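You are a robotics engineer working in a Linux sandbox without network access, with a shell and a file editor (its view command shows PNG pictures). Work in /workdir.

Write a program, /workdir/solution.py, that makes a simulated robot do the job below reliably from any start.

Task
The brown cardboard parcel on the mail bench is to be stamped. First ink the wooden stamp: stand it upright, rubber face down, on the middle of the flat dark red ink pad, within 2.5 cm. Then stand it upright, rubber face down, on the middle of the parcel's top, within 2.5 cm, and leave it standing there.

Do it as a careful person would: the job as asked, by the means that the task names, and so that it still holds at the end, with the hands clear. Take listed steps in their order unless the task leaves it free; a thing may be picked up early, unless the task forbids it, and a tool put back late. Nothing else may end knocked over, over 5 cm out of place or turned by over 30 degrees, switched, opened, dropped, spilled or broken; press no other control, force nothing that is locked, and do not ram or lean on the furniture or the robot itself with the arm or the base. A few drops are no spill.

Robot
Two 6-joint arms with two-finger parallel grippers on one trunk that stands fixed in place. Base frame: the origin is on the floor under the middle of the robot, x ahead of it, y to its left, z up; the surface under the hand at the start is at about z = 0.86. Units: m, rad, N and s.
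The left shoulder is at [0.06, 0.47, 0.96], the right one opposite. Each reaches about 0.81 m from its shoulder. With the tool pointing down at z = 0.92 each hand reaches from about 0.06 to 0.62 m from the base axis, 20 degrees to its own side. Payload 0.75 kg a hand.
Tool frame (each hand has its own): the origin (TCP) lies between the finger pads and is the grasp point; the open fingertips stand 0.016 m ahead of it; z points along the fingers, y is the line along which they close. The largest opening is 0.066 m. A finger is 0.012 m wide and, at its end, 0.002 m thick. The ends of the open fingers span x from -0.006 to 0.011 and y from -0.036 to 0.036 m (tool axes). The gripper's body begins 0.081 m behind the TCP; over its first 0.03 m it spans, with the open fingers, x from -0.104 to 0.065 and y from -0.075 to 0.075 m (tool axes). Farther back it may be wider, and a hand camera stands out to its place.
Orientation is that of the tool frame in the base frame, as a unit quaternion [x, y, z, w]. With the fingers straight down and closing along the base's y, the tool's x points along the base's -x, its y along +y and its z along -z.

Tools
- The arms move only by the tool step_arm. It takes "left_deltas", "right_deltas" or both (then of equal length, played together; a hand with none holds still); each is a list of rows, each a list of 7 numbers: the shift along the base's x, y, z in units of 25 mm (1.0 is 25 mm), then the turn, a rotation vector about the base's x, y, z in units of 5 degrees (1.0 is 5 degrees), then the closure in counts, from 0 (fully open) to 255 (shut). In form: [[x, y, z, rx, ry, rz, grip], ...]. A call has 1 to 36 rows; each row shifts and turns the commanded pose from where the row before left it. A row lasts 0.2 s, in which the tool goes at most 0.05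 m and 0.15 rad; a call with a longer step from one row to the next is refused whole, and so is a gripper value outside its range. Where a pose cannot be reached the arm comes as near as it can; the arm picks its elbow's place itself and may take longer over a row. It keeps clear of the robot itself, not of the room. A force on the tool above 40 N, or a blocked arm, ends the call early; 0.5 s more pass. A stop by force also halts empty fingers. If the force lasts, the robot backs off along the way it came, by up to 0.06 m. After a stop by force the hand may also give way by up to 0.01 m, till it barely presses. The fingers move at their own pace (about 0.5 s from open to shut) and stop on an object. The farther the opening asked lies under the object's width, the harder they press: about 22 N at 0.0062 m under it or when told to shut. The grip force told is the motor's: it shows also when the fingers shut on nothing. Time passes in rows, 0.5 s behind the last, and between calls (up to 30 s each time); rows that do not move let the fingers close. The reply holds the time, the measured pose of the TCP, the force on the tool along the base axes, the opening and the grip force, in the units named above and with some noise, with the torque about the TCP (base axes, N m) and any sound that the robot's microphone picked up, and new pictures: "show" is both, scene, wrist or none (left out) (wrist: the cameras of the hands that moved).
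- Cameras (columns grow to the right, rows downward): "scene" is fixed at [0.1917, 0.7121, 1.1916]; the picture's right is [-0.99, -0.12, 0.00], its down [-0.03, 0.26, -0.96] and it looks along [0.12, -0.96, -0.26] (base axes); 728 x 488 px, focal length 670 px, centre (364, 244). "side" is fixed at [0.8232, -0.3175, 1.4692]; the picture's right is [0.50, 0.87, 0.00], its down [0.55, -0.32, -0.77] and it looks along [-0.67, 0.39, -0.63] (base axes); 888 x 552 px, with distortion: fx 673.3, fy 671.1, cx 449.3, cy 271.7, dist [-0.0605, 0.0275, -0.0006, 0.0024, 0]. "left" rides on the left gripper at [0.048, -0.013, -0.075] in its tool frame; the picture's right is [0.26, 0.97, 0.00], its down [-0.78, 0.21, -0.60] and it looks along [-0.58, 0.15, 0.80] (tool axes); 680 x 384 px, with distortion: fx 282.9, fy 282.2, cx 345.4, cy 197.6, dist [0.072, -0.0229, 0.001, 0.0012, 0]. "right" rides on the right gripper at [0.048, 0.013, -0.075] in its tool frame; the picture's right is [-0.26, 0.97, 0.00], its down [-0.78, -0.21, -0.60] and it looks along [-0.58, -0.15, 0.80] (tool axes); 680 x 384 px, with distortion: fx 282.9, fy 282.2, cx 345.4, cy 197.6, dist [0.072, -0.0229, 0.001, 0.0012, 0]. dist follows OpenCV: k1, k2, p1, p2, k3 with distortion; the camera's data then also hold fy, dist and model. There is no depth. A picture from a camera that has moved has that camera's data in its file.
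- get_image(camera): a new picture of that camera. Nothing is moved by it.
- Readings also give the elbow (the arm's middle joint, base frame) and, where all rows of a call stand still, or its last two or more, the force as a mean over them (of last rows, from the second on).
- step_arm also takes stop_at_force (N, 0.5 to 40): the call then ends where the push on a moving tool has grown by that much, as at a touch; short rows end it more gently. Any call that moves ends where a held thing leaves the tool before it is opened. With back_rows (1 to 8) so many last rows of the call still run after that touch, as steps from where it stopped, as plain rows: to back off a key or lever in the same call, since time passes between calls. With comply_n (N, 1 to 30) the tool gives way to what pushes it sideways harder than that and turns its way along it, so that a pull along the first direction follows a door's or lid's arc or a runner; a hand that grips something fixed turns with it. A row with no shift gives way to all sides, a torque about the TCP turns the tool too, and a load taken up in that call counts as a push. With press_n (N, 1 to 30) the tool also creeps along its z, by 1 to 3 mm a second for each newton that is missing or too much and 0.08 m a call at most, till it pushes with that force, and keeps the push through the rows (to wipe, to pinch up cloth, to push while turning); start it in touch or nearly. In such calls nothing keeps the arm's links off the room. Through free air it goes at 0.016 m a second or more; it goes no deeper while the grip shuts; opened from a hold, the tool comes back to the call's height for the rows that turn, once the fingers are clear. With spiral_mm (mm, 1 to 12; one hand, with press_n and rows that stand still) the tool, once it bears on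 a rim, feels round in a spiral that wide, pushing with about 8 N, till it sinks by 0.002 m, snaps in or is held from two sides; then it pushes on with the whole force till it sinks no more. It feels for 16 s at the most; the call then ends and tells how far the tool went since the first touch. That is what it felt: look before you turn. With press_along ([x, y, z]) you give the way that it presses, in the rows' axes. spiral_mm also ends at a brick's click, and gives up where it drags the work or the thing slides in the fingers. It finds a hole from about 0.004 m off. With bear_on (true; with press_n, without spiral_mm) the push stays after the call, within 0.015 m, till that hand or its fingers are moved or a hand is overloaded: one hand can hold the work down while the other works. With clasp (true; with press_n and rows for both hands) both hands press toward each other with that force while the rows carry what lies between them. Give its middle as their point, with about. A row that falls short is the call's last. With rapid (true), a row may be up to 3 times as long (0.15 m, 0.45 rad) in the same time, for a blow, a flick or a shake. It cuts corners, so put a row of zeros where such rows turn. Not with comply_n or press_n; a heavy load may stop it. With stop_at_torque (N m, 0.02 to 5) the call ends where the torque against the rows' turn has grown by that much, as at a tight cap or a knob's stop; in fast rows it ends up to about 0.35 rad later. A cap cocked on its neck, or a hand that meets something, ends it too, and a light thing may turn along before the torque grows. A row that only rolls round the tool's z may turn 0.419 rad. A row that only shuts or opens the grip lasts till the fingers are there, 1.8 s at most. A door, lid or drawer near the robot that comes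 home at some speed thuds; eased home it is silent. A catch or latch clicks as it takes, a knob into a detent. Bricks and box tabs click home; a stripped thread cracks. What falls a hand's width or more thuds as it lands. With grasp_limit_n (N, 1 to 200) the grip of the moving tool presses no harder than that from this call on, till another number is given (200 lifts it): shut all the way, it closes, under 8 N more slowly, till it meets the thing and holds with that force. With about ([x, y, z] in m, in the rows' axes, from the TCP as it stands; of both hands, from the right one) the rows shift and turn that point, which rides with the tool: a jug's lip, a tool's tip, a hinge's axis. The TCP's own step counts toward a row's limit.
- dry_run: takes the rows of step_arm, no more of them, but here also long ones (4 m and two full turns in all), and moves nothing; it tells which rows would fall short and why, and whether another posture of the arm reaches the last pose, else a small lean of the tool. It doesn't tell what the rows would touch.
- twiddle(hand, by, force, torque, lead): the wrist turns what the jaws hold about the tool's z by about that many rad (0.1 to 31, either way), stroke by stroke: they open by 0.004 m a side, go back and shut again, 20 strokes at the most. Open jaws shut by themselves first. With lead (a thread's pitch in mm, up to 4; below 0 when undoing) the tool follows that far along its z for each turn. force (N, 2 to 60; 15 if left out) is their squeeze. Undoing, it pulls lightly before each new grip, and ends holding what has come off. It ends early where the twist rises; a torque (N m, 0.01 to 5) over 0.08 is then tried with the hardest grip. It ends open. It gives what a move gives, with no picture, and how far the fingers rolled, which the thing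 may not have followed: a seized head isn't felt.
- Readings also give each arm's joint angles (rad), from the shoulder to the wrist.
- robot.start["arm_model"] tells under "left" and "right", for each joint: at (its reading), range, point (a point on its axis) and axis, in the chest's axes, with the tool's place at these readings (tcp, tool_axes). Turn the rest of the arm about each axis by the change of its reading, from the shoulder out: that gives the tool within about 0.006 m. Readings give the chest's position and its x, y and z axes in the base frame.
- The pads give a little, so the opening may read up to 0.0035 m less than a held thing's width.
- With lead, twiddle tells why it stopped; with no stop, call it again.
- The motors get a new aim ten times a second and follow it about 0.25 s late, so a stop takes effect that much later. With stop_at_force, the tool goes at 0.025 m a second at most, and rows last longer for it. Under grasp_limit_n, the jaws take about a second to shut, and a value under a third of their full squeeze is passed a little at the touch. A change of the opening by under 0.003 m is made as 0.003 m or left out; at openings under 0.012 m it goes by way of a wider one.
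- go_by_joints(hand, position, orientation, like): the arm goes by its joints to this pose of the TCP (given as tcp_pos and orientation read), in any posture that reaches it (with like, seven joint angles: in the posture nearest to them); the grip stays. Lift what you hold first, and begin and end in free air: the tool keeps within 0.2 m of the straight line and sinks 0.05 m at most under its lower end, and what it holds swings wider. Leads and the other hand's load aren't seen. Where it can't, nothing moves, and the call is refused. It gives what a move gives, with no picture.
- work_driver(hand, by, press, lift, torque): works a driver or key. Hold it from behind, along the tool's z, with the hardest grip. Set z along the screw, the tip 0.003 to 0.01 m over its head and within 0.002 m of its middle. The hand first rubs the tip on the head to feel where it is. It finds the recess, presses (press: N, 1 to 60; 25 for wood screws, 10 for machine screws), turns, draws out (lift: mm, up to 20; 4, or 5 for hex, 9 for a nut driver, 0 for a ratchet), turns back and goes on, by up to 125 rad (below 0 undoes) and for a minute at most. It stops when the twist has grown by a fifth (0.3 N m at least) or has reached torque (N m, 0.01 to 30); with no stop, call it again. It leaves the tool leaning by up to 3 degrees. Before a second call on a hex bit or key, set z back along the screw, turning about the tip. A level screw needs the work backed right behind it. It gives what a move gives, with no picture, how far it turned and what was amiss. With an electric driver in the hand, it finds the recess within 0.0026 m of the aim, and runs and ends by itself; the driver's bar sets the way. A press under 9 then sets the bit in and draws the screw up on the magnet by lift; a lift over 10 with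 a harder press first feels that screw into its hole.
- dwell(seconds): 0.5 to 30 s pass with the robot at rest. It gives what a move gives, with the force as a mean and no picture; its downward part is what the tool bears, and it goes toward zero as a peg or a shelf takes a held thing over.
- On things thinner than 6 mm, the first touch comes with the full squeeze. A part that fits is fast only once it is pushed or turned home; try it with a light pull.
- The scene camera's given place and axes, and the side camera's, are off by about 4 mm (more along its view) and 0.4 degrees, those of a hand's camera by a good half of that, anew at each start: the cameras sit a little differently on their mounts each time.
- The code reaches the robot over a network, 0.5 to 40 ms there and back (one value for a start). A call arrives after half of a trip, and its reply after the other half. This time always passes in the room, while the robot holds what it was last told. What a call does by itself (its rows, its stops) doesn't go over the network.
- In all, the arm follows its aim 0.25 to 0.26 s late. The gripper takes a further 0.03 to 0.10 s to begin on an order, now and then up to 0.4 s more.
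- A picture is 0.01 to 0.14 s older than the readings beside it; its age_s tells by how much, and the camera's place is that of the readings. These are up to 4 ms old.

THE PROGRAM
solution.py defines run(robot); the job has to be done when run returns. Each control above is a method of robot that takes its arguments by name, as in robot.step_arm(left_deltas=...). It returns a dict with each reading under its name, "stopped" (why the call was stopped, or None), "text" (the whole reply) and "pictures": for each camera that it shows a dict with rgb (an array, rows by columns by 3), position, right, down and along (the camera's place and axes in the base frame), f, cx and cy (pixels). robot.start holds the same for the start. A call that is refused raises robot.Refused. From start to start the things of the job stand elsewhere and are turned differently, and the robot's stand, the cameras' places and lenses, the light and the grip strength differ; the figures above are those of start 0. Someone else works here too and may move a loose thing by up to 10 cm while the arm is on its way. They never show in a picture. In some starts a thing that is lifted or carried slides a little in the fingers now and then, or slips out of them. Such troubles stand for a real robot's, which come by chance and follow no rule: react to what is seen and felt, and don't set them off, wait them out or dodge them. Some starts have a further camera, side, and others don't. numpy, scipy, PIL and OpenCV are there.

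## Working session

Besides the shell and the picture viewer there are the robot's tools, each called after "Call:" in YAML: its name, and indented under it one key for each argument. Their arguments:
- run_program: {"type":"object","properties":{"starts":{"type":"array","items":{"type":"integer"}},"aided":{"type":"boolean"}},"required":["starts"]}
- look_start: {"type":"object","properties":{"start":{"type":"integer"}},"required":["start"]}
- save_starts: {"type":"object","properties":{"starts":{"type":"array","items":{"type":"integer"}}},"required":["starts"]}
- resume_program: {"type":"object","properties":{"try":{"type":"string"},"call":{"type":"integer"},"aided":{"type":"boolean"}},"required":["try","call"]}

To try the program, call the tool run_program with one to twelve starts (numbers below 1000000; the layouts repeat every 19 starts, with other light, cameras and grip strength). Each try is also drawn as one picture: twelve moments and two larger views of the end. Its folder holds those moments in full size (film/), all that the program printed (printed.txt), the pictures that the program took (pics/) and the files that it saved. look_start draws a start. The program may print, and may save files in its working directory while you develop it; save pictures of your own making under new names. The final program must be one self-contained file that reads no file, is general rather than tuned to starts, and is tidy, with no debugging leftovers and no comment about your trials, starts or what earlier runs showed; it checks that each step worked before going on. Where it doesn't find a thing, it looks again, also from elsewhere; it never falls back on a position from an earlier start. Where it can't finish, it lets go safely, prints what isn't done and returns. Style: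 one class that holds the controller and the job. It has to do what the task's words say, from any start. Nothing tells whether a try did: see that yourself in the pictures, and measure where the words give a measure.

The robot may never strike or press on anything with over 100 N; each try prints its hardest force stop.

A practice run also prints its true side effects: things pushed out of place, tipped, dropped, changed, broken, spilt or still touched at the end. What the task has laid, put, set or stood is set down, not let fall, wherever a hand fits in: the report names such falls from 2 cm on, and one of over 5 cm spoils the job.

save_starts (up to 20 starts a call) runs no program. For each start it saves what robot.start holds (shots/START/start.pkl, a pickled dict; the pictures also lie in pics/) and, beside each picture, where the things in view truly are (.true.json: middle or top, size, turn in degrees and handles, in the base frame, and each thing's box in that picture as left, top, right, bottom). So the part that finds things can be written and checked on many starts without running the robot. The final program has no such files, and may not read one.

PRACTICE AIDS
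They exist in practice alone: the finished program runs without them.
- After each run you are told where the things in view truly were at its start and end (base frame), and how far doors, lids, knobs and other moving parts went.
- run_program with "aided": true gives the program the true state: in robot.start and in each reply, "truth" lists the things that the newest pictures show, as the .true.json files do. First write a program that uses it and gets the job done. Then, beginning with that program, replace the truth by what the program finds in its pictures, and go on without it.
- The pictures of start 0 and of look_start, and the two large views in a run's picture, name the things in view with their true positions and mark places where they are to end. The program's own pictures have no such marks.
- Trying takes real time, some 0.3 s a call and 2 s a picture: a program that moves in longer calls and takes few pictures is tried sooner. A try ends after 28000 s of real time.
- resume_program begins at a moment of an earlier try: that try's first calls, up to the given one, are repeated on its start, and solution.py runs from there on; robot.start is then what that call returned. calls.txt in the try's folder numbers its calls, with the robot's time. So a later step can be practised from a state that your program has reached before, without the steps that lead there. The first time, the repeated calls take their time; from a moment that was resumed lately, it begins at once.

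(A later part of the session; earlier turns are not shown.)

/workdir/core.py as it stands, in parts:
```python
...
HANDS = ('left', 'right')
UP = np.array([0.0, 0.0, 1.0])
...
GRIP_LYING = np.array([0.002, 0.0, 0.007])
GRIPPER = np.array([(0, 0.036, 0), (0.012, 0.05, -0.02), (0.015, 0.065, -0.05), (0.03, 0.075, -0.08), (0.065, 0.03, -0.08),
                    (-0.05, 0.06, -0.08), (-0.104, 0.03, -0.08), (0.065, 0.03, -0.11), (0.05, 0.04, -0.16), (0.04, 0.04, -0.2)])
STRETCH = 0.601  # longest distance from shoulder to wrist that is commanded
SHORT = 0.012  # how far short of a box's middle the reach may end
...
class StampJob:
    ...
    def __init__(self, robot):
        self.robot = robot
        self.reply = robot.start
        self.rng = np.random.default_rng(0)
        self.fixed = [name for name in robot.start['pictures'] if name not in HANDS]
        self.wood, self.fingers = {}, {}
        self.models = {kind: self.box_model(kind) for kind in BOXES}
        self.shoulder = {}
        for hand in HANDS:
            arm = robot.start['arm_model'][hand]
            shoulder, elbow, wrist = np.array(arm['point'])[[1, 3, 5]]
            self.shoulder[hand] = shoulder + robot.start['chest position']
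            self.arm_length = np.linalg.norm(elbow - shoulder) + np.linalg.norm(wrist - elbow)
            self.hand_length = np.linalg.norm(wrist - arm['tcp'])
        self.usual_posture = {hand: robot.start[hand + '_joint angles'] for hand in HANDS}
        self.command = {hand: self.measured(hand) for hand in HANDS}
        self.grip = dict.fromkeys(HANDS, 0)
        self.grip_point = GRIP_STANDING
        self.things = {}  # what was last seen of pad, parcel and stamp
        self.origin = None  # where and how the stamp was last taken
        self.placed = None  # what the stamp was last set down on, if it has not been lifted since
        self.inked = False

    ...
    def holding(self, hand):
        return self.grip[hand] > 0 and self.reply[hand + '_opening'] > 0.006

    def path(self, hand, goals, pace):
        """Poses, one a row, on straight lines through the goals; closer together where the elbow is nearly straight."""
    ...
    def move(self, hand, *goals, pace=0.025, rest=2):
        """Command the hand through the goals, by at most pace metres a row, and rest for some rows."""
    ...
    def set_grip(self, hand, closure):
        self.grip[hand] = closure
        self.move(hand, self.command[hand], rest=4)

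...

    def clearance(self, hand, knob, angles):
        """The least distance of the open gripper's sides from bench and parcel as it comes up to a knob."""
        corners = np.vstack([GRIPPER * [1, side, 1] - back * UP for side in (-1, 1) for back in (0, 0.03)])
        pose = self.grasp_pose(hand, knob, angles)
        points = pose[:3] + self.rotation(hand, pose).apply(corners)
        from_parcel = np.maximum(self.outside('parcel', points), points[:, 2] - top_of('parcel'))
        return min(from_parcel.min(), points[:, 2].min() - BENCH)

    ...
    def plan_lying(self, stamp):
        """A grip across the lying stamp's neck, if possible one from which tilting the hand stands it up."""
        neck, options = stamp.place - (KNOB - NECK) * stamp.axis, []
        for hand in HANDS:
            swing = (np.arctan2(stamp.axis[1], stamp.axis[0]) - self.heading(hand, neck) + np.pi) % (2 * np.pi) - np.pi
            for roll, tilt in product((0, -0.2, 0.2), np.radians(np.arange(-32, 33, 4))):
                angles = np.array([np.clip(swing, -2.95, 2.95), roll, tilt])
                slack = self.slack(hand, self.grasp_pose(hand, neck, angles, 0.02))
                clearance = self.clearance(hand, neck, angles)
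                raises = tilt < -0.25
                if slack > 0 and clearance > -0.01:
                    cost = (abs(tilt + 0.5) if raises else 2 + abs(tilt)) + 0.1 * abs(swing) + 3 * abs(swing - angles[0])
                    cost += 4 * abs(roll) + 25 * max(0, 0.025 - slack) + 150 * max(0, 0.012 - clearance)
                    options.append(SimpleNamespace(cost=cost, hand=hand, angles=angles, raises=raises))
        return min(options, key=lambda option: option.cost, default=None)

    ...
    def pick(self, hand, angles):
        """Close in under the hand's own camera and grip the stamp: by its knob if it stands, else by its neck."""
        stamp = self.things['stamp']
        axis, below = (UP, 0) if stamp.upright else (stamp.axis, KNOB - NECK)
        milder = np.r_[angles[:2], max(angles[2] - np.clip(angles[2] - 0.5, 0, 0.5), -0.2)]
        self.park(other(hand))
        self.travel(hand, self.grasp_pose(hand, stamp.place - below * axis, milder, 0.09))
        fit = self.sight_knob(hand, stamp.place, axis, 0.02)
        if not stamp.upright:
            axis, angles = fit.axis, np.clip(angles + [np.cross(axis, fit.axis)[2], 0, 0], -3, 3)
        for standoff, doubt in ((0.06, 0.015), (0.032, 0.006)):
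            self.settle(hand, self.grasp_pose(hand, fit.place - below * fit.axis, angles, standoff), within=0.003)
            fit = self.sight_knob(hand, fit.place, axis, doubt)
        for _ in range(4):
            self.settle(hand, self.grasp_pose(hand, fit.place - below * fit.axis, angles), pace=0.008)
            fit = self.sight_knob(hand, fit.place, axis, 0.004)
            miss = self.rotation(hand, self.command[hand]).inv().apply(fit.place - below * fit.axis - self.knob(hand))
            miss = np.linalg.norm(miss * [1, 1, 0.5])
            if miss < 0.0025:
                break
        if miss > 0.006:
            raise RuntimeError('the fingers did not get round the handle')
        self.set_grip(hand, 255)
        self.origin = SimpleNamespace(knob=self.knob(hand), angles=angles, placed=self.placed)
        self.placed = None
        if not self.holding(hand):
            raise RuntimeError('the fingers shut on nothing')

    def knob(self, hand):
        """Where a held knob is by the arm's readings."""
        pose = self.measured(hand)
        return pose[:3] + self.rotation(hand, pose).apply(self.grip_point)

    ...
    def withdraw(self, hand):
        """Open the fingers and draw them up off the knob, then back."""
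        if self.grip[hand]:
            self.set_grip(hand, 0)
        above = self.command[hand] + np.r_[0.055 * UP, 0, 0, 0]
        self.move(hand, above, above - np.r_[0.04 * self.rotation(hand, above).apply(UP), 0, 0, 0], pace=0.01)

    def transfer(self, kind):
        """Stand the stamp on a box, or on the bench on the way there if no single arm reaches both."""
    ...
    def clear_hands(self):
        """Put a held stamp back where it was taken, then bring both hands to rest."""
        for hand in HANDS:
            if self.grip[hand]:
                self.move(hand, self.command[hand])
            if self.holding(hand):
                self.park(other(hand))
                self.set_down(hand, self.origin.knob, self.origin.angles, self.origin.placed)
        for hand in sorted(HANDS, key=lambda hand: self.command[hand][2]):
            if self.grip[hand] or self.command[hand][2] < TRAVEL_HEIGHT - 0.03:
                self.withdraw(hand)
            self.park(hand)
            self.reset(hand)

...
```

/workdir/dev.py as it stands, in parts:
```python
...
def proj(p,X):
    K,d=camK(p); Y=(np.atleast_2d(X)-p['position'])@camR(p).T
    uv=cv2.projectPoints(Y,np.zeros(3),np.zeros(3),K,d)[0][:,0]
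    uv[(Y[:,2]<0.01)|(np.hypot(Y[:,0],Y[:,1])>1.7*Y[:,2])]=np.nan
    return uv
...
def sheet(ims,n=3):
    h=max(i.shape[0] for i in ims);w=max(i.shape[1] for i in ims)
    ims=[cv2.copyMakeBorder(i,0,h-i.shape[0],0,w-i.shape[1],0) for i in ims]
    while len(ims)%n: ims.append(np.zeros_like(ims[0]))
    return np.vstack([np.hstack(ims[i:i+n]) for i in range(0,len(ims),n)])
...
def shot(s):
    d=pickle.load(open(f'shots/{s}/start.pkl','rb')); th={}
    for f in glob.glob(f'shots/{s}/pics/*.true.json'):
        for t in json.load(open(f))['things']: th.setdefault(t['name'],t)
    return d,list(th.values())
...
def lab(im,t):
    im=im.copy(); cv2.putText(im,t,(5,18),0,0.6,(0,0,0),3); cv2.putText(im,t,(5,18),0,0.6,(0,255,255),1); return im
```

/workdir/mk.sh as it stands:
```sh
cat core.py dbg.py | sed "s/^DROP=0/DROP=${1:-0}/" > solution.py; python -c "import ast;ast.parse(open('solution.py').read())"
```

Call:
run_program:
  starts: [107,113,120,131,142,153,164,175,186,197]

```text
start 107: the program ran to its end; ended at 166 s after 118 calls; force stops 5, the hardest at 40 N; side effects: none; picture: runs/019_start107/film.png
truly, at the start (base frame, m): paid stamp middle [0.452, 0.016, 0.896], turned -90.0 degrees; ink pad middle [0.409, 0.236, 0.866], turned -9.0 degrees; parcel middle [0.39, -0.226, 0.895], turned -1.0 degrees; plastic card middle [0.515, 0.26, 0.861], turned -90.0 degrees; stationery drawer middle [0.386, 0.195, 0.735], slid to 0.0 (shut 0.0, open 0.336); colored pencil middle [0.52, -0.3, 0.864], turned -90.0 degrees; dog tracker middle [0.58, 0.16, 0.87], turned -10.0 degrees; colored pencil middle [0.56, -0.3, 0.864], turned -90.0 degrees; letter middle [0.63, -0.13, 0.861], turned -88.0 degrees; nickel coin middle [0.509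, 0.37, 0.861], turned 123.0 degrees; plastic card middle [0.59, 0.26, 0.861], turned -91.0 degrees; phone middle [0.63, 0.07, 0.865], turned -82.0 degrees
truly, at the end (base frame, m): paid stamp middle [0.39, -0.225, 0.966], turned -106.0 degrees; ink pad middle [0.409, 0.235, 0.866], turned -9.0 degrees; parcel middle [0.39, -0.226, 0.895], turned -1.0 degrees; pencil sharpener crank middle [0.57, -0.41, 0.952], turned to 0.0 degrees (shut 0.0, open 360.0); nickel coin middle [0.509, 0.37, 0.861], turned 123.0 degrees; dime coin middle [0.51, 0.426, 0.861], turned 68.0 degrees; colored pencil middle [0.52, -0.3, 0.864], turned -90.0 degrees; quarter coin middle [0.512, 0.459, 0.861], turned -90.0 degrees; plastic card middle [0.515, 0.26, 0.861], turned -90.0 degrees; quarter coin middle [0.516, 0.506, 0.861], turned 67.0 degrees; colored pencil middle [0.56, -0.3, 0.864], turned -90.0 degrees; penny coin middle [0.577, 0.426, 0.861], turned 119.0 degrees; quarter coin middle [0.574, 0.464, 0.861], turned 1.0 degrees; plastic card middle [0.59, 0.26, 0.861], turned -91.0 degrees; gadget drawer middle [0.386, -0.215, 0.735], slid to 0.0 (shut 0.0, open 0.336); penny coin middle [0.577, 0.508, 0.861], turned 45.0 degrees
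truly, parts that move: stationery drawer slides from 0 (shut) to 336 (open) mm: 0 at the start, 0 to 0 on the way, 0 at the end; pencil sharpener crank turns from 0 (shut) to 360 (open) degrees: 0 at the start, 0 to 0 on the way, 0 at the end; weather radio crank turns from 0 (shut) to 360 (open) degrees: 0 at the start, 0 to 0 on the way, 0 at the end; gadget drawer slides from 0 (shut) to 336 (open) mm: 0 at the start, 0 to 0 on the way, 0 at the end; weather radio switch slides from 0 (shut) to 32 (open) mm: 0 at the start, 0 to 0 on the way, 0 at the end
Done: the inked stamp stands on the middle of the parcel.

start 113: the program ran to its end; ended at 173 s after 127 calls; force stops 0; side effects: none; picture: runs/019_start113/film.png
truly, at the start (base frame, m): paid stamp middle [0.366, -0.011, 0.896], turned -90.0 degrees; ink pad middle [0.417, 0.267, 0.866], turned -47.0 degrees; parcel middle [0.399, -0.189, 0.895], turned -123.0 degrees; plastic card middle [0.515, 0.31, 0.861], turned -90.0 degrees; dog tracker middle [0.58, 0.21, 0.87], turned -10.0 degrees; colored pencil middle [0.52, -0.25, 0.864], turned -90.0 degrees; nickel coin middle [0.509, 0.42, 0.861], turned 123.0 degrees; plastic card middle [0.59, 0.31, 0.861], turned -91.0 degrees; colored pencil middle [0.56, -0.25, 0.864], turned -90.0 degrees; phone middle [0.63, 0.12, 0.865], turned -82.0 degrees; letter middle [0.63, -0.08, 0.861], turned -88.0 degrees; pencil sharpener crank middle [0.57, -0.36, 0.952], turned to 0.0 degrees (shut 0.0, open 360.0); dime coin middle [0.51, 0.476, 0.861], turned 68.0 degrees; quarter coin middle [0.512, 0.509, 0.861], turned -90.0 degrees
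truly, at the end (base frame, m): paid stamp middle [0.398, -0.19, 0.966], turned -97.0 degrees; ink pad middle [0.416, 0.267, 0.866], turned -47.0 degrees; parcel middle [0.399, -0.189, 0.895], turned -123.0 degrees; pencil sharpener crank middle [0.57, -0.36, 0.952], turned to 0.0 degrees (shut 0.0, open 360.0); nickel coin middle [0.509, 0.42, 0.861], turned 123.0 degrees; plastic card middle [0.515, 0.31, 0.861], turned -90.0 degrees; dime coin middle [0.51, 0.476, 0.861], turned 68.0 degrees; quarter coin middle [0.512, 0.509, 0.861], turned -90.0 degrees; colored pencil middle [0.52, -0.25, 0.864], turned -90.0 degrees; quarter coin middle [0.516, 0.556, 0.861], turned 67.0 degrees; colored pencil middle [0.56, -0.25, 0.864], turned -90.0 degrees; penny coin middle [0.577, 0.476, 0.861], turned 119.0 degrees; plastic card middle [0.59, 0.31, 0.861], turned -91.0 degrees; quarter coin middle [0.574, 0.514, 0.861], turned 1.0 degrees; dog tracker middle [0.58, 0.21, 0.87], turned -10.0 degrees
truly, parts that move: pencil sharpener crank turns from 0 (shut) to 360 (open) degrees: 0 at the start, 0 to 0 on the way, 0 at the end; weather radio crank turns from 0 (shut) to 360 (open) degrees: 0 at the start, 0 to 0 on the way, 0 at the end; coin counter clear button slides from 0 (shut) to 2 (open) mm: -0 at the start, -0 to -0 on the way, -0 at the end; stationery drawer slides from 0 (shut) to 336 (open) mm: 0 at the start, 0 to 0 on the way, 0 at the end; gadget drawer slides from 0 (shut) to 336 (open) mm: 0 at the start, 0 to 0 on the way, 0 at the end; weather radio switch slides from 0 (shut) to 32 (open) mm: 0 at the start, 0 to 0 on the way, 0 at the end
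Done: the inked stamp stands on the middle of the parcel.

start 120: the program ran to its end; ended at 172 s after 126 calls; force stops 0; side effects: none; picture: runs/019_start120/film.png
truly, at the start (base frame, m): paid stamp middle [0.409, -0.011, 0.896], turned -90.0 degrees; ink pad middle [0.404, 0.134, 0.866], turned 102.0 degrees; parcel middle [0.401, -0.199, 0.895], turned 97.0 degrees; plastic card middle [0.515, 0.26, 0.861], turned -90.0 degrees; dog tracker middle [0.58, 0.16, 0.87], turned -10.0 degrees; colored pencil middle [0.52, -0.3, 0.864], turned -90.0 degrees; colored pencil middle [0.56, -0.3, 0.864], turned -90.0 degrees; phone middle [0.63, 0.07, 0.865], turned -82.0 degrees; plastic card middle [0.59, 0.26, 0.861], turned -91.0 degrees; nickel coin middle [0.509, 0.37, 0.861], turned 123.0 degrees; letter middle [0.63, -0.13, 0.861], turned -88.0 degrees
truly, at the end (base frame, m): paid stamp middle [0.402, -0.197, 0.966], turned -102.0 degrees; ink pad middle [0.404, 0.134, 0.866], turned 102.0 degrees; parcel middle [0.401, -0.199, 0.895], turned 97.0 degrees; nickel coin middle [0.509, 0.37, 0.861], turned 123.0 degrees; pencil sharpener crank middle [0.57, -0.41, 0.952], turned to 0.0 degrees (shut 0.0, open 360.0); dime coin middle [0.51, 0.426, 0.861], turned 68.0 degrees; quarter coin middle [0.512, 0.459, 0.861], turned -90.0 degrees; colored pencil middle [0.52, -0.3, 0.864], turned -90.0 degrees; plastic card middle [0.515, 0.26, 0.861], turned -90.0 degrees; quarter coin middle [0.516, 0.506, 0.861], turned 67.0 degrees; colored pencil middle [0.56, -0.3, 0.864], turned -90.0 degrees; penny coin middle [0.577, 0.426, 0.861], turned 119.0 degrees; quarter coin middle [0.574, 0.464, 0.861], turned 1.0 degrees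; penny coin middle [0.577, 0.508, 0.861], turned 45.0 degrees; plastic card middle [0.59, 0.26, 0.861], turned -91.0 degrees; alkaline battery middle [0.527, 0.624, 0.867], turned -101.0 degrees
truly, parts that move: pencil sharpener crank turns from 0 (shut) to 360 (open) degrees: 0 at the start, 0 to 0 on the way, 0 at the end; weather radio crank turns from 0 (shut) to 360 (open) degrees: 0 at the start, 0 to 0 on the way, 0 at the end; weather radio switch slides from 0 (shut) to 32 (open) mm: 0 at the start, 0 to 0 on the way, 0 at the end; stationery drawer slides from 0 (shut) to 336 (open) mm: 0 at the start, 0 to 0 on the way, 0 at the end; gadget drawer slides from 0 (shut) to 336 (open) mm: 0 at the start, 0 to 0 on the way, 0 at the end
Done: the inked stamp stands on the middle of the parcel.

start 131: the program ran to its end; ended at 147 s after 104 calls; force stops 0; side effects: none; picture: runs/019_start131/film.png
truly, at the start (base frame, m): paid stamp middle [0.345, 0.057, 0.896], turned -90.0 degrees; ink pad middle [0.391, 0.227, 0.866], turned 10.0 degrees; parcel middle [0.383, -0.153, 0.895], turned 178.0 degrees; plastic card middle [0.515, 0.31, 0.861], turned -90.0 degrees; dog tracker middle [0.58, 0.21, 0.87], turned -10.0 degrees; nickel coin middle [0.509, 0.42, 0.861], turned 123.0 degrees; plastic card middle [0.59, 0.31, 0.861], turned -91.0 degrees; stationery drawer middle [0.386, 0.245, 0.735], slid to 0.0 (shut 0.0, open 0.336); colored pencil middle [0.52, -0.25, 0.864], turned -90.0 degrees; gadget drawer middle [0.386, -0.165, 0.735], slid to 0.0 (shut 0.0, open 0.336); phone middle [0.63, 0.12, 0.865], turned -82.0 degrees; dime coin middle [0.51, 0.476, 0.861], turned 68.0 degrees; colored pencil middle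 [0.56, -0.25, 0.864], turned -90.0 degrees; quarter coin middle [0.512, 0.509, 0.861], turned -90.0 degrees; penny coin middle [0.577, 0.476, 0.861], turned 119.0 degrees; letter middle [0.63, -0.08, 0.861], turned -88.0 degrees
truly, at the end (base frame, m): paid stamp middle [0.383, -0.152, 0.966], turned -98.0 degrees; ink pad middle [0.39, 0.225, 0.866], turned 10.0 degrees; parcel middle [0.383, -0.153, 0.895], turned 178.0 degrees; pencil sharpener crank middle [0.57, -0.36, 0.952], turned to 0.0 degrees (shut 0.0, open 360.0); nickel coin middle [0.509, 0.42, 0.861], turned 123.0 degrees; plastic card middle [0.515, 0.31, 0.861], turned -90.0 degrees; dime coin middle [0.51, 0.476, 0.861], turned 68.0 degrees; colored pencil middle [0.52, -0.25, 0.864], turned -90.0 degrees; quarter coin middle [0.512, 0.509, 0.861], turned -90.0 degrees; quarter coin middle [0.516, 0.556, 0.861], turned 67.0 degrees; colored pencil middle [0.56, -0.25, 0.864], turned -90.0 degrees; plastic card middle [0.59, 0.31, 0.861], turned -91.0 degrees; penny coin middle [0.577, 0.476, 0.861], turned 119.0 degrees; stationery drawer middle [0.386, 0.245, 0.735], slid to 0.0 (shut 0.0, open 0.336); quarter coin middle [0.574, 0.514, 0.861], turned 1.0 degrees; dog tracker middle [0.58, 0.21, 0.87], turned -10.0 degrees
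truly, parts that move: stationery drawer slides from 0 (shut) to 336 (open) mm: 0 at the start, 0 to 0 on the way, 0 at the end; gadget drawer slides from 0 (shut) to 336 (open) mm: 0 at the start, 0 to 0 on the way, 0 at the end; pencil sharpener crank turns from 0 (shut) to 360 (open) degrees: 0 at the start, 0 to 0 on the way, 0 at the end; weather radio crank turns from 0 (shut) to 360 (open) degrees: 0 at the start, 0 to 0 on the way, 0 at the end
Done: the inked stamp stands on the middle of the parcel.

start 142: the program ran to its end; ended at 162 s after 112 calls; force stops 2, the hardest at 40 N; side effects: none; picture: runs/019_start142/film.png
truly, at the start (base frame, m): paid stamp middle [0.495, 0.007, 0.896], turned -90.0 degrees; ink pad middle [0.301, 0.187, 0.866], turned -158.0 degrees; parcel middle [0.398, -0.136, 0.895], turned -172.0 degrees; plastic card middle [0.515, 0.26, 0.861], turned -90.0 degrees; stationery drawer middle [0.386, 0.195, 0.735], slid to 0.0 (shut 0.0, open 0.336); dog tracker middle [0.58, 0.16, 0.87], turned -10.0 degrees; gadget drawer middle [0.386, -0.215, 0.735], slid to 0.0 (shut 0.0, open 0.336); colored pencil middle [0.52, -0.3, 0.864], turned -90.0 degrees; plastic card middle [0.59, 0.26, 0.861], turned -91.0 degrees; colored pencil middle [0.56, -0.3, 0.864], turned -90.0 degrees; letter middle [0.63, -0.13, 0.861], turned -88.0 degrees; phone middle [0.63, 0.07, 0.865], turned -82.0 degrees; dime coin middle [0.51, 0.426, 0.861], turned 68.0 degrees
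truly, at the end (base frame, m): paid stamp middle [0.396, -0.138, 0.966], turned -120.0 degrees; ink pad middle [0.301, 0.187, 0.866], turned -158.0 degrees; parcel middle [0.398, -0.136, 0.895], turned -172.0 degrees; pencil sharpener crank middle [0.57, -0.41, 0.952], turned to 0.0 degrees (shut 0.0, open 360.0); colored pencil middle [0.52, -0.3, 0.864], turned -90.0 degrees; plastic card middle [0.515, 0.26, 0.861], turned -90.0 degrees; colored pencil middle [0.56, -0.3, 0.864], turned -90.0 degrees; plastic card middle [0.59, 0.26, 0.861], turned -91.0 degrees; gadget drawer middle [0.386, -0.215, 0.735], slid to 0.0 (shut 0.0, open 0.336); stationery drawer middle [0.386, 0.195, 0.735], slid to 0.0 (shut 0.0, open 0.336)
truly, parts that move: stationery drawer slides from 0 (shut) to 336 (open) mm: 0 at the start, 0 to 0 on the way, 0 at the end; gadget drawer slides from 0 (shut) to 336 (open) mm: 0 at the start, 0 to 0 on the way, 0 at the end; pencil sharpener crank turns from 0 (shut) to 360 (open) degrees: 0 at the start, 0 to 0 on the way, 0 at the end; weather radio crank turns from 0 (shut) to 360 (open) degrees: 0 at the start, 0 to 0 on the way, 0 at the end; weather radio switch slides from 0 (shut) to 32 (open) mm: 0 at the start, 0 to 0 on the way, 0 at the end
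Done: the inked stamp stands on the middle of the parcel.

start 153: the program ran to its end; ended at 185 s after 144 calls; force stops 4, the hardest at 40 N; side effects: none; picture: runs/019_start153/film.png
truly, at the start (base frame, m): paid stamp middle [0.442, 0.151, 0.896], turned -90.0 degrees; ink pad middle [0.352, 0.132, 0.866], turned 3.0 degrees; parcel middle [0.388, -0.147, 0.895], turned -150.0 degrees; plastic card middle [0.515, 0.26, 0.861], turned -90.0 degrees; dog tracker middle [0.58, 0.16, 0.87], turned -10.0 degrees; nickel coin middle [0.509, 0.37, 0.861], turned 123.0 degrees; plastic card middle [0.59, 0.26, 0.861], turned -91.0 degrees; colored pencil middle [0.52, -0.3, 0.864], turned -90.0 degrees; phone middle [0.63, 0.07, 0.865], turned -82.0 degrees; dime coin middle [0.51, 0.426, 0.861], turned 68.0 degrees; letter middle [0.63, -0.13, 0.861], turned -88.0 degrees; colored pencil middle [0.56, -0.3, 0.864], turned -90.0 degrees; quarter coin middle [0.512, 0.459, 0.861], turned -90.0 degrees; penny coin middle [0.577, 0.426, 0.861], turned 119.0 degrees
truly, at the end (base frame, m): paid stamp middle [0.385, -0.145, 0.966], turned -116.0 degrees; ink pad middle [0.352, 0.132, 0.866], turned 3.0 degrees; parcel middle [0.388, -0.147, 0.895], turned -149.0 degrees; pencil sharpener crank middle [0.57, -0.41, 0.952], turned to 0.0 degrees (shut 0.0, open 360.0); nickel coin middle [0.509, 0.37, 0.861], turned 123.0 degrees; dime coin middle [0.51, 0.426, 0.861], turned 68.0 degrees; quarter coin middle [0.512, 0.459, 0.861], turned -90.0 degrees; colored pencil middle [0.52, -0.3, 0.864], turned -90.0 degrees; plastic card middle [0.515, 0.26, 0.861], turned -90.0 degrees; quarter coin middle [0.516, 0.506, 0.861], turned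 67.0 degrees; colored pencil middle [0.56, -0.3, 0.864], turned -90.0 degrees; penny coin middle [0.577, 0.426, 0.861], turned 119.0 degrees; quarter coin middle [0.574, 0.464, 0.861], turned 1.0 degrees; penny coin middle [0.577, 0.508, 0.861], turned 45.0 degrees; plastic card middle [0.59, 0.26, 0.861], turned -91.0 degrees; gadget drawer middle [0.386, -0.215, 0.735], slid to 0.0 (shut 0.0, open 0.336)
truly, parts that move: pencil sharpener crank turns from 0 (shut) to 360 (open) degrees: 0 at the start, 0 to 0 on the way, 0 at the end; stationery drawer slides from 0 (shut) to 336 (open) mm: 0 at the start, 0 to 0 on the way, 0 at the end; gadget drawer slides from 0 (shut) to 336 (open) mm: 0 at the start, 0 to 0 on the way, 0 at the end; weather radio crank turns from 0 (shut) to 360 (open) degrees: 0 at the start, 0 to 0 on the way, 0 at the end
Done: the inked stamp stands on the middle of the parcel.

start 164: the program ran to its end; ended at 178 s after 123 calls; force stops 4, the hardest at 40 N; side effects: none; picture: runs/019_start164/film.png
truly, at the start (base frame, m): paid stamp middle [0.452, 0.016, 0.896], turned -90.0 degrees; ink pad middle [0.409, 0.236, 0.866], turned -9.0 degrees; parcel middle [0.39, -0.226, 0.895], turned -1.0 degrees; plastic card middle [0.515, 0.26, 0.861], turned -90.0 degrees; stationery drawer middle [0.386, 0.195, 0.735], slid to 0.0 (shut 0.0, open 0.336); colored pencil middle [0.52, -0.3, 0.864], turned -90.0 degrees; dog tracker middle [0.58, 0.16, 0.87], turned -10.0 degrees; colored pencil middle [0.56, -0.3, 0.864], turned -90.0 degrees; nickel coin middle [0.509, 0.37, 0.861], turned 123.0 degrees; letter middle [0.63, -0.13, 0.861], turned -88.0 degrees; plastic card middle [0.59, 0.26,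 0.861], turned -91.0 degrees; phone middle [0.63, 0.07, 0.865], turned -82.0 degrees; pencil sharpener crank middle [0.57, -0.41, 0.952], turned to 0.0 degrees (shut 0.0, open 360.0)
truly, at the end (base frame, m): paid stamp middle [0.392, -0.222, 0.966], turned -106.0 degrees; ink pad middle [0.407, 0.236, 0.866], turned -9.0 degrees; parcel middle [0.39, -0.226, 0.895], turned -1.0 degrees; pencil sharpener crank middle [0.57, -0.41, 0.952], turned to 0.0 degrees (shut 0.0, open 360.0); nickel coin middle [0.509, 0.37, 0.861], turned 123.0 degrees; dime coin middle [0.51, 0.426, 0.861], turned 68.0 degrees; colored pencil middle [0.52, -0.3, 0.864], turned -90.0 degrees; quarter coin middle [0.512, 0.459, 0.861], turned -90.0 degrees; plastic card middle [0.515, 0.26, 0.861], turned -90.0 degrees; quarter coin middle [0.516, 0.506, 0.861], turned 67.0 degrees; colored pencil middle [0.56, -0.3, 0.864], turned -90.0 degrees; penny coin middle [0.577, 0.426, 0.861], turned 119.0 degrees; quarter coin middle [0.574, 0.464, 0.861], turned 1.0 degrees; plastic card middle [0.59, 0.26, 0.861], turned -91.0 degrees; gadget drawer middle [0.386, -0.215, 0.735], slid to 0.0 (shut 0.0, open 0.336); penny coin middle [0.577, 0.508, 0.861], turned 45.0 degrees
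truly, parts that move: stationery drawer slides from 0 (shut) to 336 (open) mm: 0 at the start, 0 to 0 on the way, 0 at the end; pencil sharpener crank turns from 0 (shut) to 360 (open) degrees: 0 at the start, 0 to 0 on the way, 0 at the end; weather radio crank turns from 0 (shut) to 360 (open) degrees: 0 at the start, 0 to 0 on the way, 0 at the end; weather radio switch slides from 0 (shut) to 32 (open) mm: 0 at the start, 0 to 0 on the way, 0 at the end; coin counter clear button slides from 0 (shut) to 2 (open) mm: -0 at the start, -0 to -0 on the way, -0 at the end; coin counter count button slides from 0 (shut) to 2 (open) mm: -0 at the start, -0 to -0 on the way, -0 at the end; coin counter drawer slides from 0 (shut) to 70 (open) mm: 0 at the start, 0 to 0 on the way, 0 at the end; coin hopper floor turns from 0 (shut) to 75 (open) degrees: -0 at the start, -0 to -0 on the way, -0 at the end
Done: the inked stamp stands on the middle of the parcel.

start 175: the program ran to its end; ended at 150 s after 111 calls; force stops 0; side effects: none; picture: runs/019_start175/film.png
truly, at the start (base frame, m): paid stamp middle [0.324, 0.175, 0.896], turned -90.0 degrees; ink pad middle [0.367, 0.272, 0.866], turned -8.0 degrees; parcel middle [0.423, 0.011, 0.895], turned -17.0 degrees; pencil sharpener crank middle [0.57, -0.41, 0.952], turned to 0.0 degrees (shut 0.0, open 360.0); plastic card middle [0.515, 0.26, 0.861], turned -90.0 degrees; nickel coin middle [0.509, 0.37, 0.861], turned 123.0 degrees; dime coin middle [0.51, 0.426, 0.861], turned 68.0 degrees; colored pencil middle [0.52, -0.3, 0.864], turned -90.0 degrees; quarter coin middle [0.512, 0.459, 0.861], turned -90.0 degrees; plastic card middle [0.59, 0.26, 0.861], turned -91.0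 degrees; dog tracker middle [0.58, 0.16, 0.87], turned -10.0 degrees; colored pencil middle [0.56, -0.3, 0.864], turned -90.0 degrees; quarter coin middle [0.515, 0.507, 0.861], turned 67.0 degrees; penny coin middle [0.577, 0.426, 0.861], turned 119.0 degrees; quarter coin middle [0.574, 0.464, 0.861], turned 1.0 degrees; stationery drawer middle [0.386, 0.195, 0.735], slid to 0.0 (shut 0.0, open 0.336)
truly, at the end (base frame, m): paid stamp middle [0.42, 0.013, 0.966], turned -95.0 degrees; ink pad middle [0.367, 0.272, 0.866], turned -8.0 degrees; parcel middle [0.423, 0.011, 0.895], turned -17.0 degrees; pencil sharpener crank middle [0.57, -0.41, 0.952], turned to 0.0 degrees (shut 0.0, open 360.0); nickel coin middle [0.509, 0.37, 0.861], turned 123.0 degrees; dime coin middle [0.51, 0.426, 0.861], turned 68.0 degrees; colored pencil middle [0.52, -0.3, 0.864], turned -90.0 degrees; quarter coin middle [0.512, 0.459, 0.861], turned -90.0 degrees; plastic card middle [0.515, 0.26, 0.861], turned -90.0 degrees; quarter coin middle [0.515, 0.507, 0.861], turned 67.0 degrees; colored pencil middle [0.56, -0.3, 0.864], turned -90.0 degrees; penny coin middle [0.577, 0.426, 0.861], turned 119.0 degrees; quarter coin middle [0.574, 0.464, 0.861], turned 1.0 degrees; gadget drawer middle [0.386, -0.215, 0.735], slid to 0.0 (shut 0.0, open 0.336); plastic card middle [0.59, 0.26, 0.861], turned -91.0 degrees; penny coin middle [0.577, 0.508, 0.861], turned 45.0 degrees
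truly, parts that move: pencil sharpener crank turns from 0 (shut) to 360 (open) degrees: 0 at the start, 0 to 0 on the way, 0 at the end; stationery drawer slides from 0 (shut) to 336 (open) mm: 0 at the start, 0 to 0 on the way, 0 at the end; gadget drawer slides from 0 (shut) to 336 (open) mm: 0 at the start, 0 to 0 on the way, 0 at the end; weather radio crank turns from 0 (shut) to 360 (open) degrees: 0 at the start, 0 to 0 on the way, 0 at the end; weather radio switch slides from 0 (shut) to 32 (open) mm: 0 at the start, 0 to 0 on the way, 0 at the end
Done: the inked stamp stands on the middle of the parcel.

start 186: the program ran to its end; ended at 162 s after 112 calls; force stops 0; side effects: none; picture: runs/019_start186/film.png
truly, at the start (base frame, m): paid stamp middle [0.412, 0.11, 0.896], turned -90.0 degrees; ink pad middle [0.395, 0.272, 0.866], turned 131.0 degrees; parcel middle [0.458, -0.041, 0.895], turned -49.0 degrees; plastic card middle [0.565, 0.26, 0.861], turned -90.0 degrees; nickel coin middle [0.559, 0.37, 0.861], turned 123.0 degrees; dog tracker middle [0.63, 0.16, 0.87], turned -10.0 degrees; dime coin middle [0.56, 0.426, 0.861], turned 68.0 degrees; plastic card middle [0.64, 0.26, 0.861], turned -91.0 degrees; quarter coin middle [0.562, 0.459, 0.861], turned -90.0 degrees; penny coin middle [0.627, 0.426, 0.861], turned 119.0 degrees; gadget drawer middle [0.436, -0.215, 0.735], slid to 0.0 (shut 0.0, open 0.336); quarter coin middle [0.565, 0.507, 0.861], turned 67.0 degrees; quarter coin middle [0.624, 0.464, 0.861], turned 1.0 degrees; phone middle [0.68, 0.07, 0.865], turned -82.0 degrees; colored pencil middle [0.57, -0.3, 0.864], turned -90.0 degrees
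truly, at the end (base frame, m): paid stamp middle [0.458, -0.04, 0.966], turned -97.0 degrees; ink pad middle [0.395, 0.273, 0.866], turned 131.0 degrees; parcel middle [0.458, -0.041, 0.895], turned -49.0 degrees; nickel coin middle [0.559, 0.37, 0.861], turned 123.0 degrees; pencil sharpener crank middle [0.62, -0.41, 0.952], turned to 0.0 degrees (shut 0.0, open 360.0); dime coin middle [0.56, 0.426, 0.861], turned 68.0 degrees; colored pencil middle [0.57, -0.3, 0.864], turned -90.0 degrees; quarter coin middle [0.562, 0.459, 0.861], turned -90.0 degrees; plastic card middle [0.565, 0.26, 0.861], turned -90.0 degrees; quarter coin middle [0.565, 0.507, 0.861], turned 67.0 degrees; colored pencil middle [0.61, -0.3, 0.864], turned -90.0 degrees
truly, parts that move: gadget drawer slides from 0 (shut) to 336 (open) mm: 0 at the start, 0 to 0 on the way, 0 at the end; pencil sharpener crank turns from 0 (shut) to 360 (open) degrees: 0 at the start, 0 to 0 on the way, 0 at the end; coin counter clear button slides from 0 (shut) to 2 (open) mm: -0 at the start, -0 to -0 on the way, -0 at the end; stationery drawer slides from 0 (shut) to 336 (open) mm: 0 at the start, 0 to 0 on the way, 0 at the end; weather radio crank turns from 0 (shut) to 360 (open) degrees: 0 at the start, 0 to 0 on the way, 0 at the end; weather radio switch slides from 0 (shut) to 32 (open) mm: 0 at the start, 0 to 0 on the way, 0 at the end
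Done: the inked stamp stands on the middle of the parcel.

start 197: the program ran to its end; ended at 156 s after 110 calls; force stops 0; side effects: none; picture: runs/019_start197/film.png
truly, at the start (base frame, m): paid stamp middle [0.412, 0.045, 0.896], turned -90.0 degrees; ink pad middle [0.295, 0.208, 0.866], turned -7.0 degrees; parcel middle [0.395, -0.22, 0.895], turned -113.0 degrees; plastic card middle [0.515, 0.26, 0.861], turned -90.0 degrees; stationery drawer middle [0.386, 0.195, 0.735], slid to 0.0 (shut 0.0, open 0.336); dog tracker middle [0.58, 0.16, 0.87], turned -10.0 degrees; colored pencil middle [0.52, -0.3, 0.864], turned -90.0 degrees; nickel coin middle [0.509, 0.37, 0.861], turned 123.0 degrees; colored pencil middle [0.56, -0.3, 0.864], turned -90.0 degrees; plastic card middle [0.59, 0.26, 0.861], turned -91.0 degrees; letter middle [0.63, -0.13, 0.861], turned -88.0 degrees; phone middle [0.63, 0.07, 0.865], turned -82.0 degrees
truly, at the end (base frame, m): paid stamp middle [0.395, -0.22, 0.966], turned -120.0 degrees; ink pad middle [0.295, 0.208, 0.866], turned -7.0 degrees; parcel middle [0.395, -0.22, 0.895], turned -113.0 degrees; pencil sharpener crank middle [0.57, -0.41, 0.952], turned to 0.0 degrees (shut 0.0, open 360.0); colored pencil middle [0.52, -0.3, 0.864], turned -90.0 degrees; plastic card middle [0.515, 0.26, 0.861], turned -90.0 degrees; colored pencil middle [0.56, -0.3, 0.864], turned -90.0 degrees; plastic card middle [0.59, 0.26, 0.861], turned -91.0 degrees; gadget drawer middle [0.386, -0.215, 0.735], slid to 0.0 (shut 0.0, open 0.336)
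truly, parts that move: stationery drawer slides from 0 (shut) to 336 (open) mm: 0 at the start, 0 to 0 on the way, 0 at the end; pencil sharpener crank turns from 0 (shut) to 360 (open) degrees: 0 at the start, 0 to 0 on the way, 0 at the end; weather radio crank turns from 0 (shut) to 360 (open) degrees: 0 at the start, 0 to 0 on the way, 0 at the end; weather radio switch slides from 0 (shut) to 32 (open) mm: 0 at the start, 0 to 0 on the way, 0 at the end; gadget drawer slides from 0 (shut) to 336 (open) mm: 0 at the start, 0 to 0 on the way, 0 at the end
Done: the inked stamp stands on the middle of the parcel.
```

View /workdir/runs/019_start153/film.png

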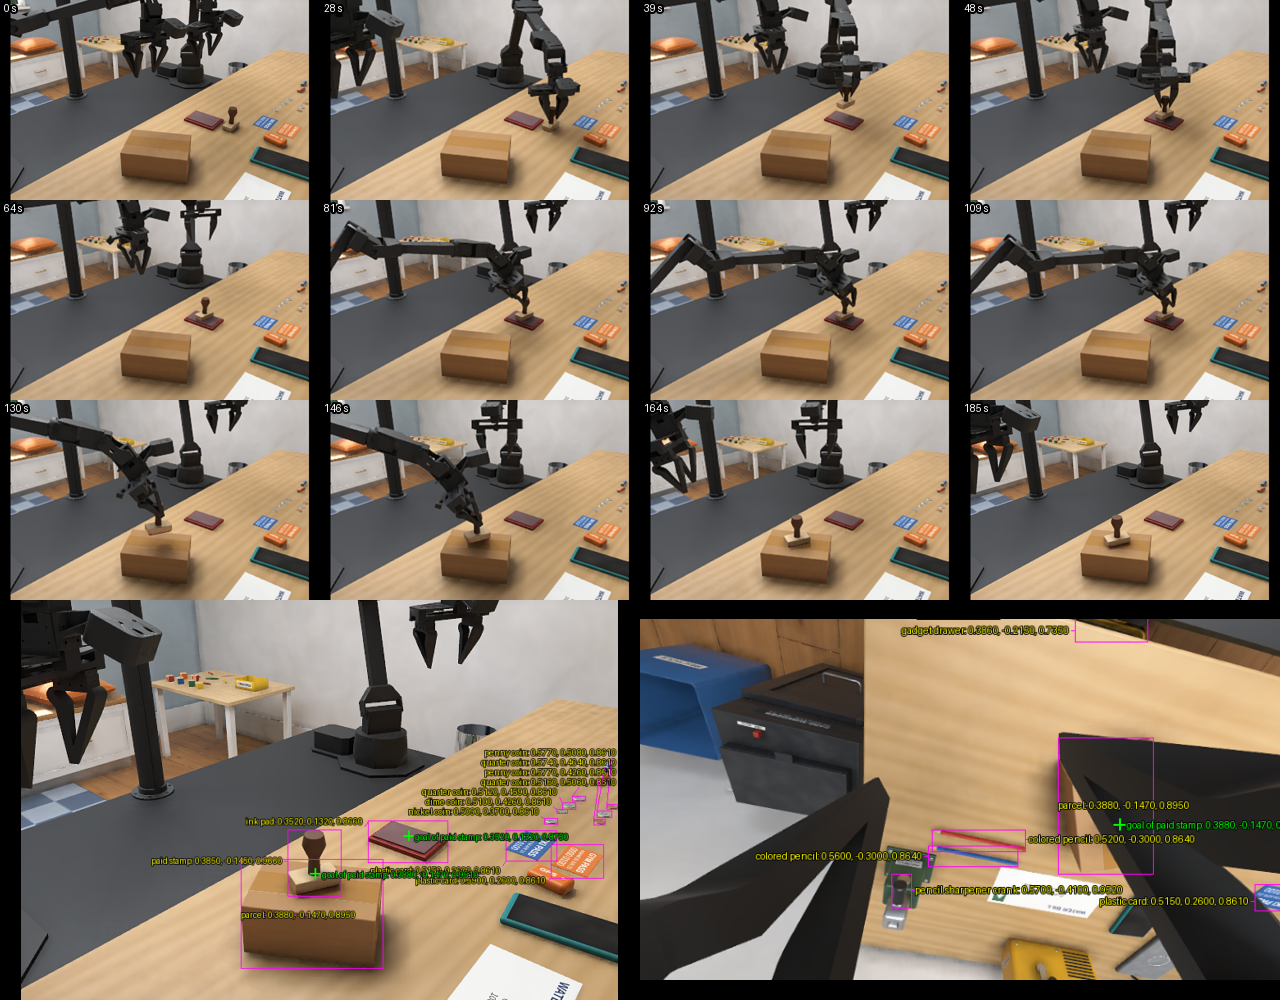

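```bash
cd /workdir && ls runs/019_start153 runs/019_start153/film; grep -n -i "stop" runs/019_start153/calls.txt | cut -c1-250 | head; sed -n 1,6p runs/019_start153/calls.txt | cut -c1-250; ls runs/019_start153/pics | grep png | tr '\n' ' '
```

```text
runs/019_start153:
calls.txt
film
film.png
pics
printed.txt
solution.py

runs/019_start153/film:
00_0s.png
01_28s.png
02_39s.png
03_48s.png
04_64s.png
05_81s.png
06_92s.png
07_109s.png
08_130s.png
09_146s.png
10_164s.png
11_185s.png
1 1.7 s go_by_joints
2 3.3 s go_by_joints
3 15.6 s step_arm
4 15.6 s get_image
5 17.0 s step_arm
6 17.9 s step_arm
000_left.png 000_right.png 000_scene.png 000_side.png 005_left.png 008_left.png 014_left.png 017_left.png 020_scene.png 021_side.png 030_scene.png 031_side.png 032_right.png 035_scene.png 036_side.png 037_right.png 048_scene.png 049_side.png 050_right.png 057_scene.png 058_side.png 059_left.png 060_right.png 064_right.png 069_right.png 076_right.png 085_right.png 095_right.png 104_right.png 109_right.png 125_scene.png 126_side.png 127_left.png 130_scene.png 131_side.png 132_left.png 150_scene.png 151_side.png 152_left.png 158_scene.png 159_side.png 160_left.png 161_right.png 
```

```bash
cd /workdir && cat > padcheck.py <<'E'
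import sys,glob,json,re,os
from dev import *
run=sys.argv[1]
PADS={12:(.409,.236),18:(.417,.267),6:(.404,.134),17:(.391,.227),9:(.301,.187),1:(.352,.132),4:(.367,.272),15:(.395,.272),7:(.295,.208)}
ims=[]
for d in sorted(glob.glob(f'runs/{run}_*')):
    s=int(d.split('start')[1])
    pad=[t for t in shot(s%19)[1] if t['name']=='ink pad'][0]['centre']
    fs=sorted(glob.glob(d+'/pics/*.png')); names=[os.path.basename(f)[4:-4] for f in fs]
    # the survey after the pad step: first scene picture followed by both hands' pictures
    idx=[i for i,n in enumerate(names) if n=='scene' and not fs[i].split('/')[-1].startswith('000') and [x for x in names[i+1:i+4] if x!='side'][:2]==['left','right']]
    i=idx[-2] if len(idx)>1 else idx[0]
    j=json.load(open(fs[i][:-4]+'.json')); im=cv2.imread(fs[i])
    a=np.linspace(0,2*np.pi,40); c=np.array([pad[0],pad[1],0.872])
    j['position']=np.array(j['position']); k=4
    uv=proj(j,c+0.025*np.c_[np.cos(a),np.sin(a),0*a]); m=proj(j,c)[0]; ax=proj(j,np.array([c,c+[0,0,0.072]]))
    im=cv2.resize(im,None,fx=k,fy=k,interpolation=cv2.INTER_CUBIC)
    cv2.polylines(im,[np.int32(uv*k)],True,(0,255,0),1); cv2.polylines(im,[np.int32(ax*k)],False,(0,255,0),1)
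    im=cv2.getRectSubPix(im,(720,640),(float(m[0]*k),float(m[1]*k-160)))
    ims.append(lab(cv2.resize(im,(288,256),interpolation=cv2.INTER_AREA),str(s)))
cv2.imwrite('tmp/o.png',sheet(ims,4))
E
python padcheck.py 019; head -c 600 runs/019_start153/pics/057_scene.json
```

```text
{"position": [0.755, -0.5639, 1.3081], "right": [0.7577, 0.6526, 0.0], "down": [0.275, -0.3193, -0.9069], "along": [-0.5918, 0.6872, -0.4213], "f": 651.7, "cx": 364.0, "cy": 244.0, "age_s": 0.108}
```

View /workdir/tmp/o.png

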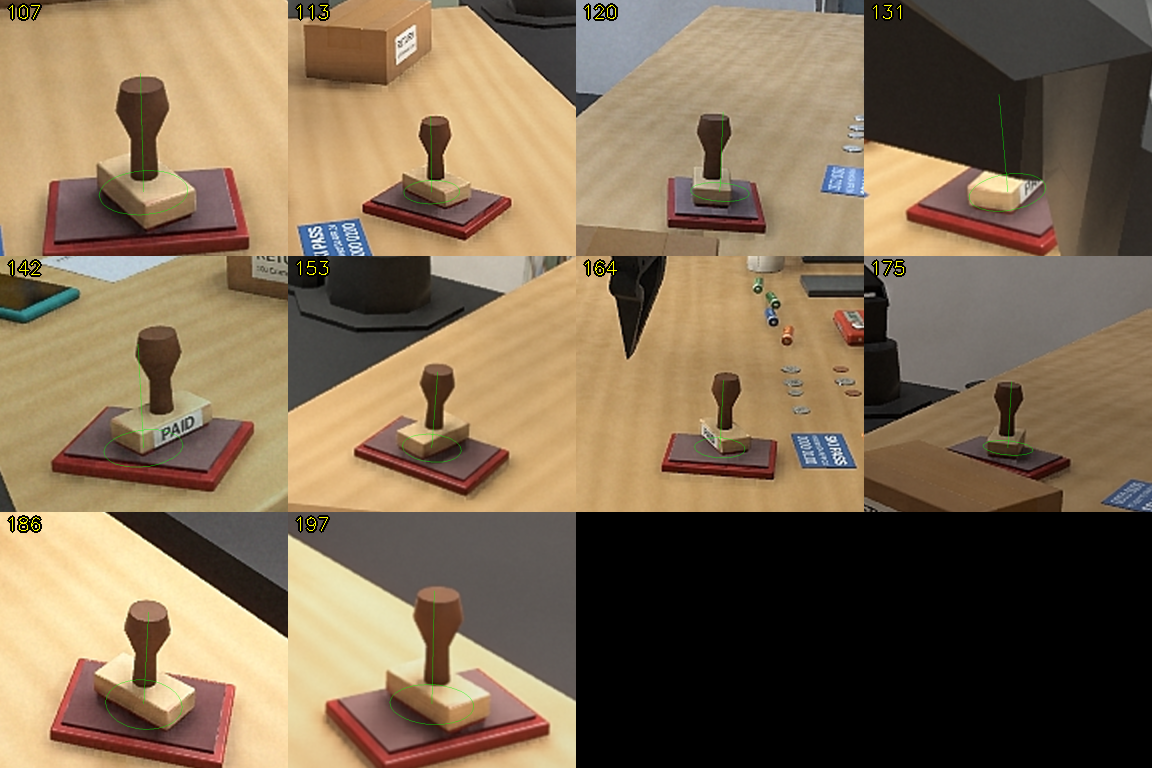

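```bash
cd /workdir && python - <<'E'
s=open('core.py').read()
def rep(a,b):
    global s
    assert s.count(a)==1,(s.count(a),a)
    s=s.replace(a,b)
rep("""STRETCH = 0.601""","""OPEN, NARROW, SHUT = 0, 100, 255  # closures; a lying stamp is reached for with narrow fingers, which need less room
FINGER_TRAVEL = 0.033 / SHUT  # of each finger, per count
STRETCH = 0.601""")
rep("dict.fromkeys(HANDS, 0)","dict.fromkeys(HANDS, OPEN)")
rep("return self.grip[hand] > 0 and","return self.grip[hand] == SHUT and")
rep('''    def clearance(self, hand, knob, angles):
        """The least distance of the open gripper's sides from bench and parcel as it comes up to a knob."""
        corners = np.vstack([GRIPPER * [1, side, 1] - back * UP for side in (-1, 1) for back in (0, 0.03)])
''','''    def clearance(self, hand, knob, angles, closure=OPEN):
        """The least distance of the gripper's sides from bench and parcel as it comes up to a knob."""
        outline = np.vstack([np.subtract(FINGER, (0, closure * FINGER_TRAVEL, 0)), HAND_BODY])
        corners = np.vstack([outline * [1, side, 1] - back * UP for side in (-1, 1) for back in (0, 0.03)])
''')
rep('''GRIPPER = np.array([(0, 0.036, 0), (0.012, 0.05, -0.02), (0.015, 0.065, -0.05), (0.03, 0.075, -0.08), (0.065, 0.03, -0.08),
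                    (-0.05, 0.06, -0.08), (-0.104, 0.03, -0.08), (0.065, 0.03, -0.11), (0.05, 0.04, -0.16), (0.04, 0.04, -0.2)])
''','''FINGER = ((0, 0.036, 0), (0.012, 0.05, -0.02), (0.015, 0.065, -0.05))
HAND_BODY = ((0.03, 0.075, -0.08), (0.065, 0.03, -0.08), (-0.05, 0.06, -0.08), (-0.104, 0.03, -0.08),
             (0.065, 0.03, -0.11), (0.05, 0.04, -0.16), (0.04, 0.04, -0.2))
''')
rep("clearance = self.clearance(hand, neck, angles)","clearance = self.clearance(hand, neck, angles, NARROW)")
rep("if slack > 0 and clearance > -0.01:","if slack > 0 and clearance > -0.006:")
rep("""np.clip(angles + [np.cross(axis, fit.axis)[2], 0, 0], -3, 3)
""","""np.clip(angles + [np.cross(axis, fit.axis)[2], 0, 0], -3, 3)
            self.set_grip(hand, NARROW)
""")
rep("self.set_grip(hand, 255)","self.set_grip(hand, SHUT)")
rep("""        if self.grip[hand]:
            self.set_grip(hand, 0)
""","""        if self.grip[hand] == SHUT:
            self.set_grip(hand, OPEN)
""")
rep("""0, 0, 0], pace=0.01)
""","""0, 0, 0], pace=0.01)
        self.grip[hand] = OPEN
""")
rep("""            if self.grip[hand]:
                self.move(hand, self.command[hand])""","""            if self.grip[hand] == SHUT:
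                self.move(hand, self.command[hand])""")
rep("if self.grip[hand] or self.command","if self.grip[hand] != OPEN or self.command")
open('core.py','w').write(s)
E
sh mk.sh 12
```

```text
(no output)
```

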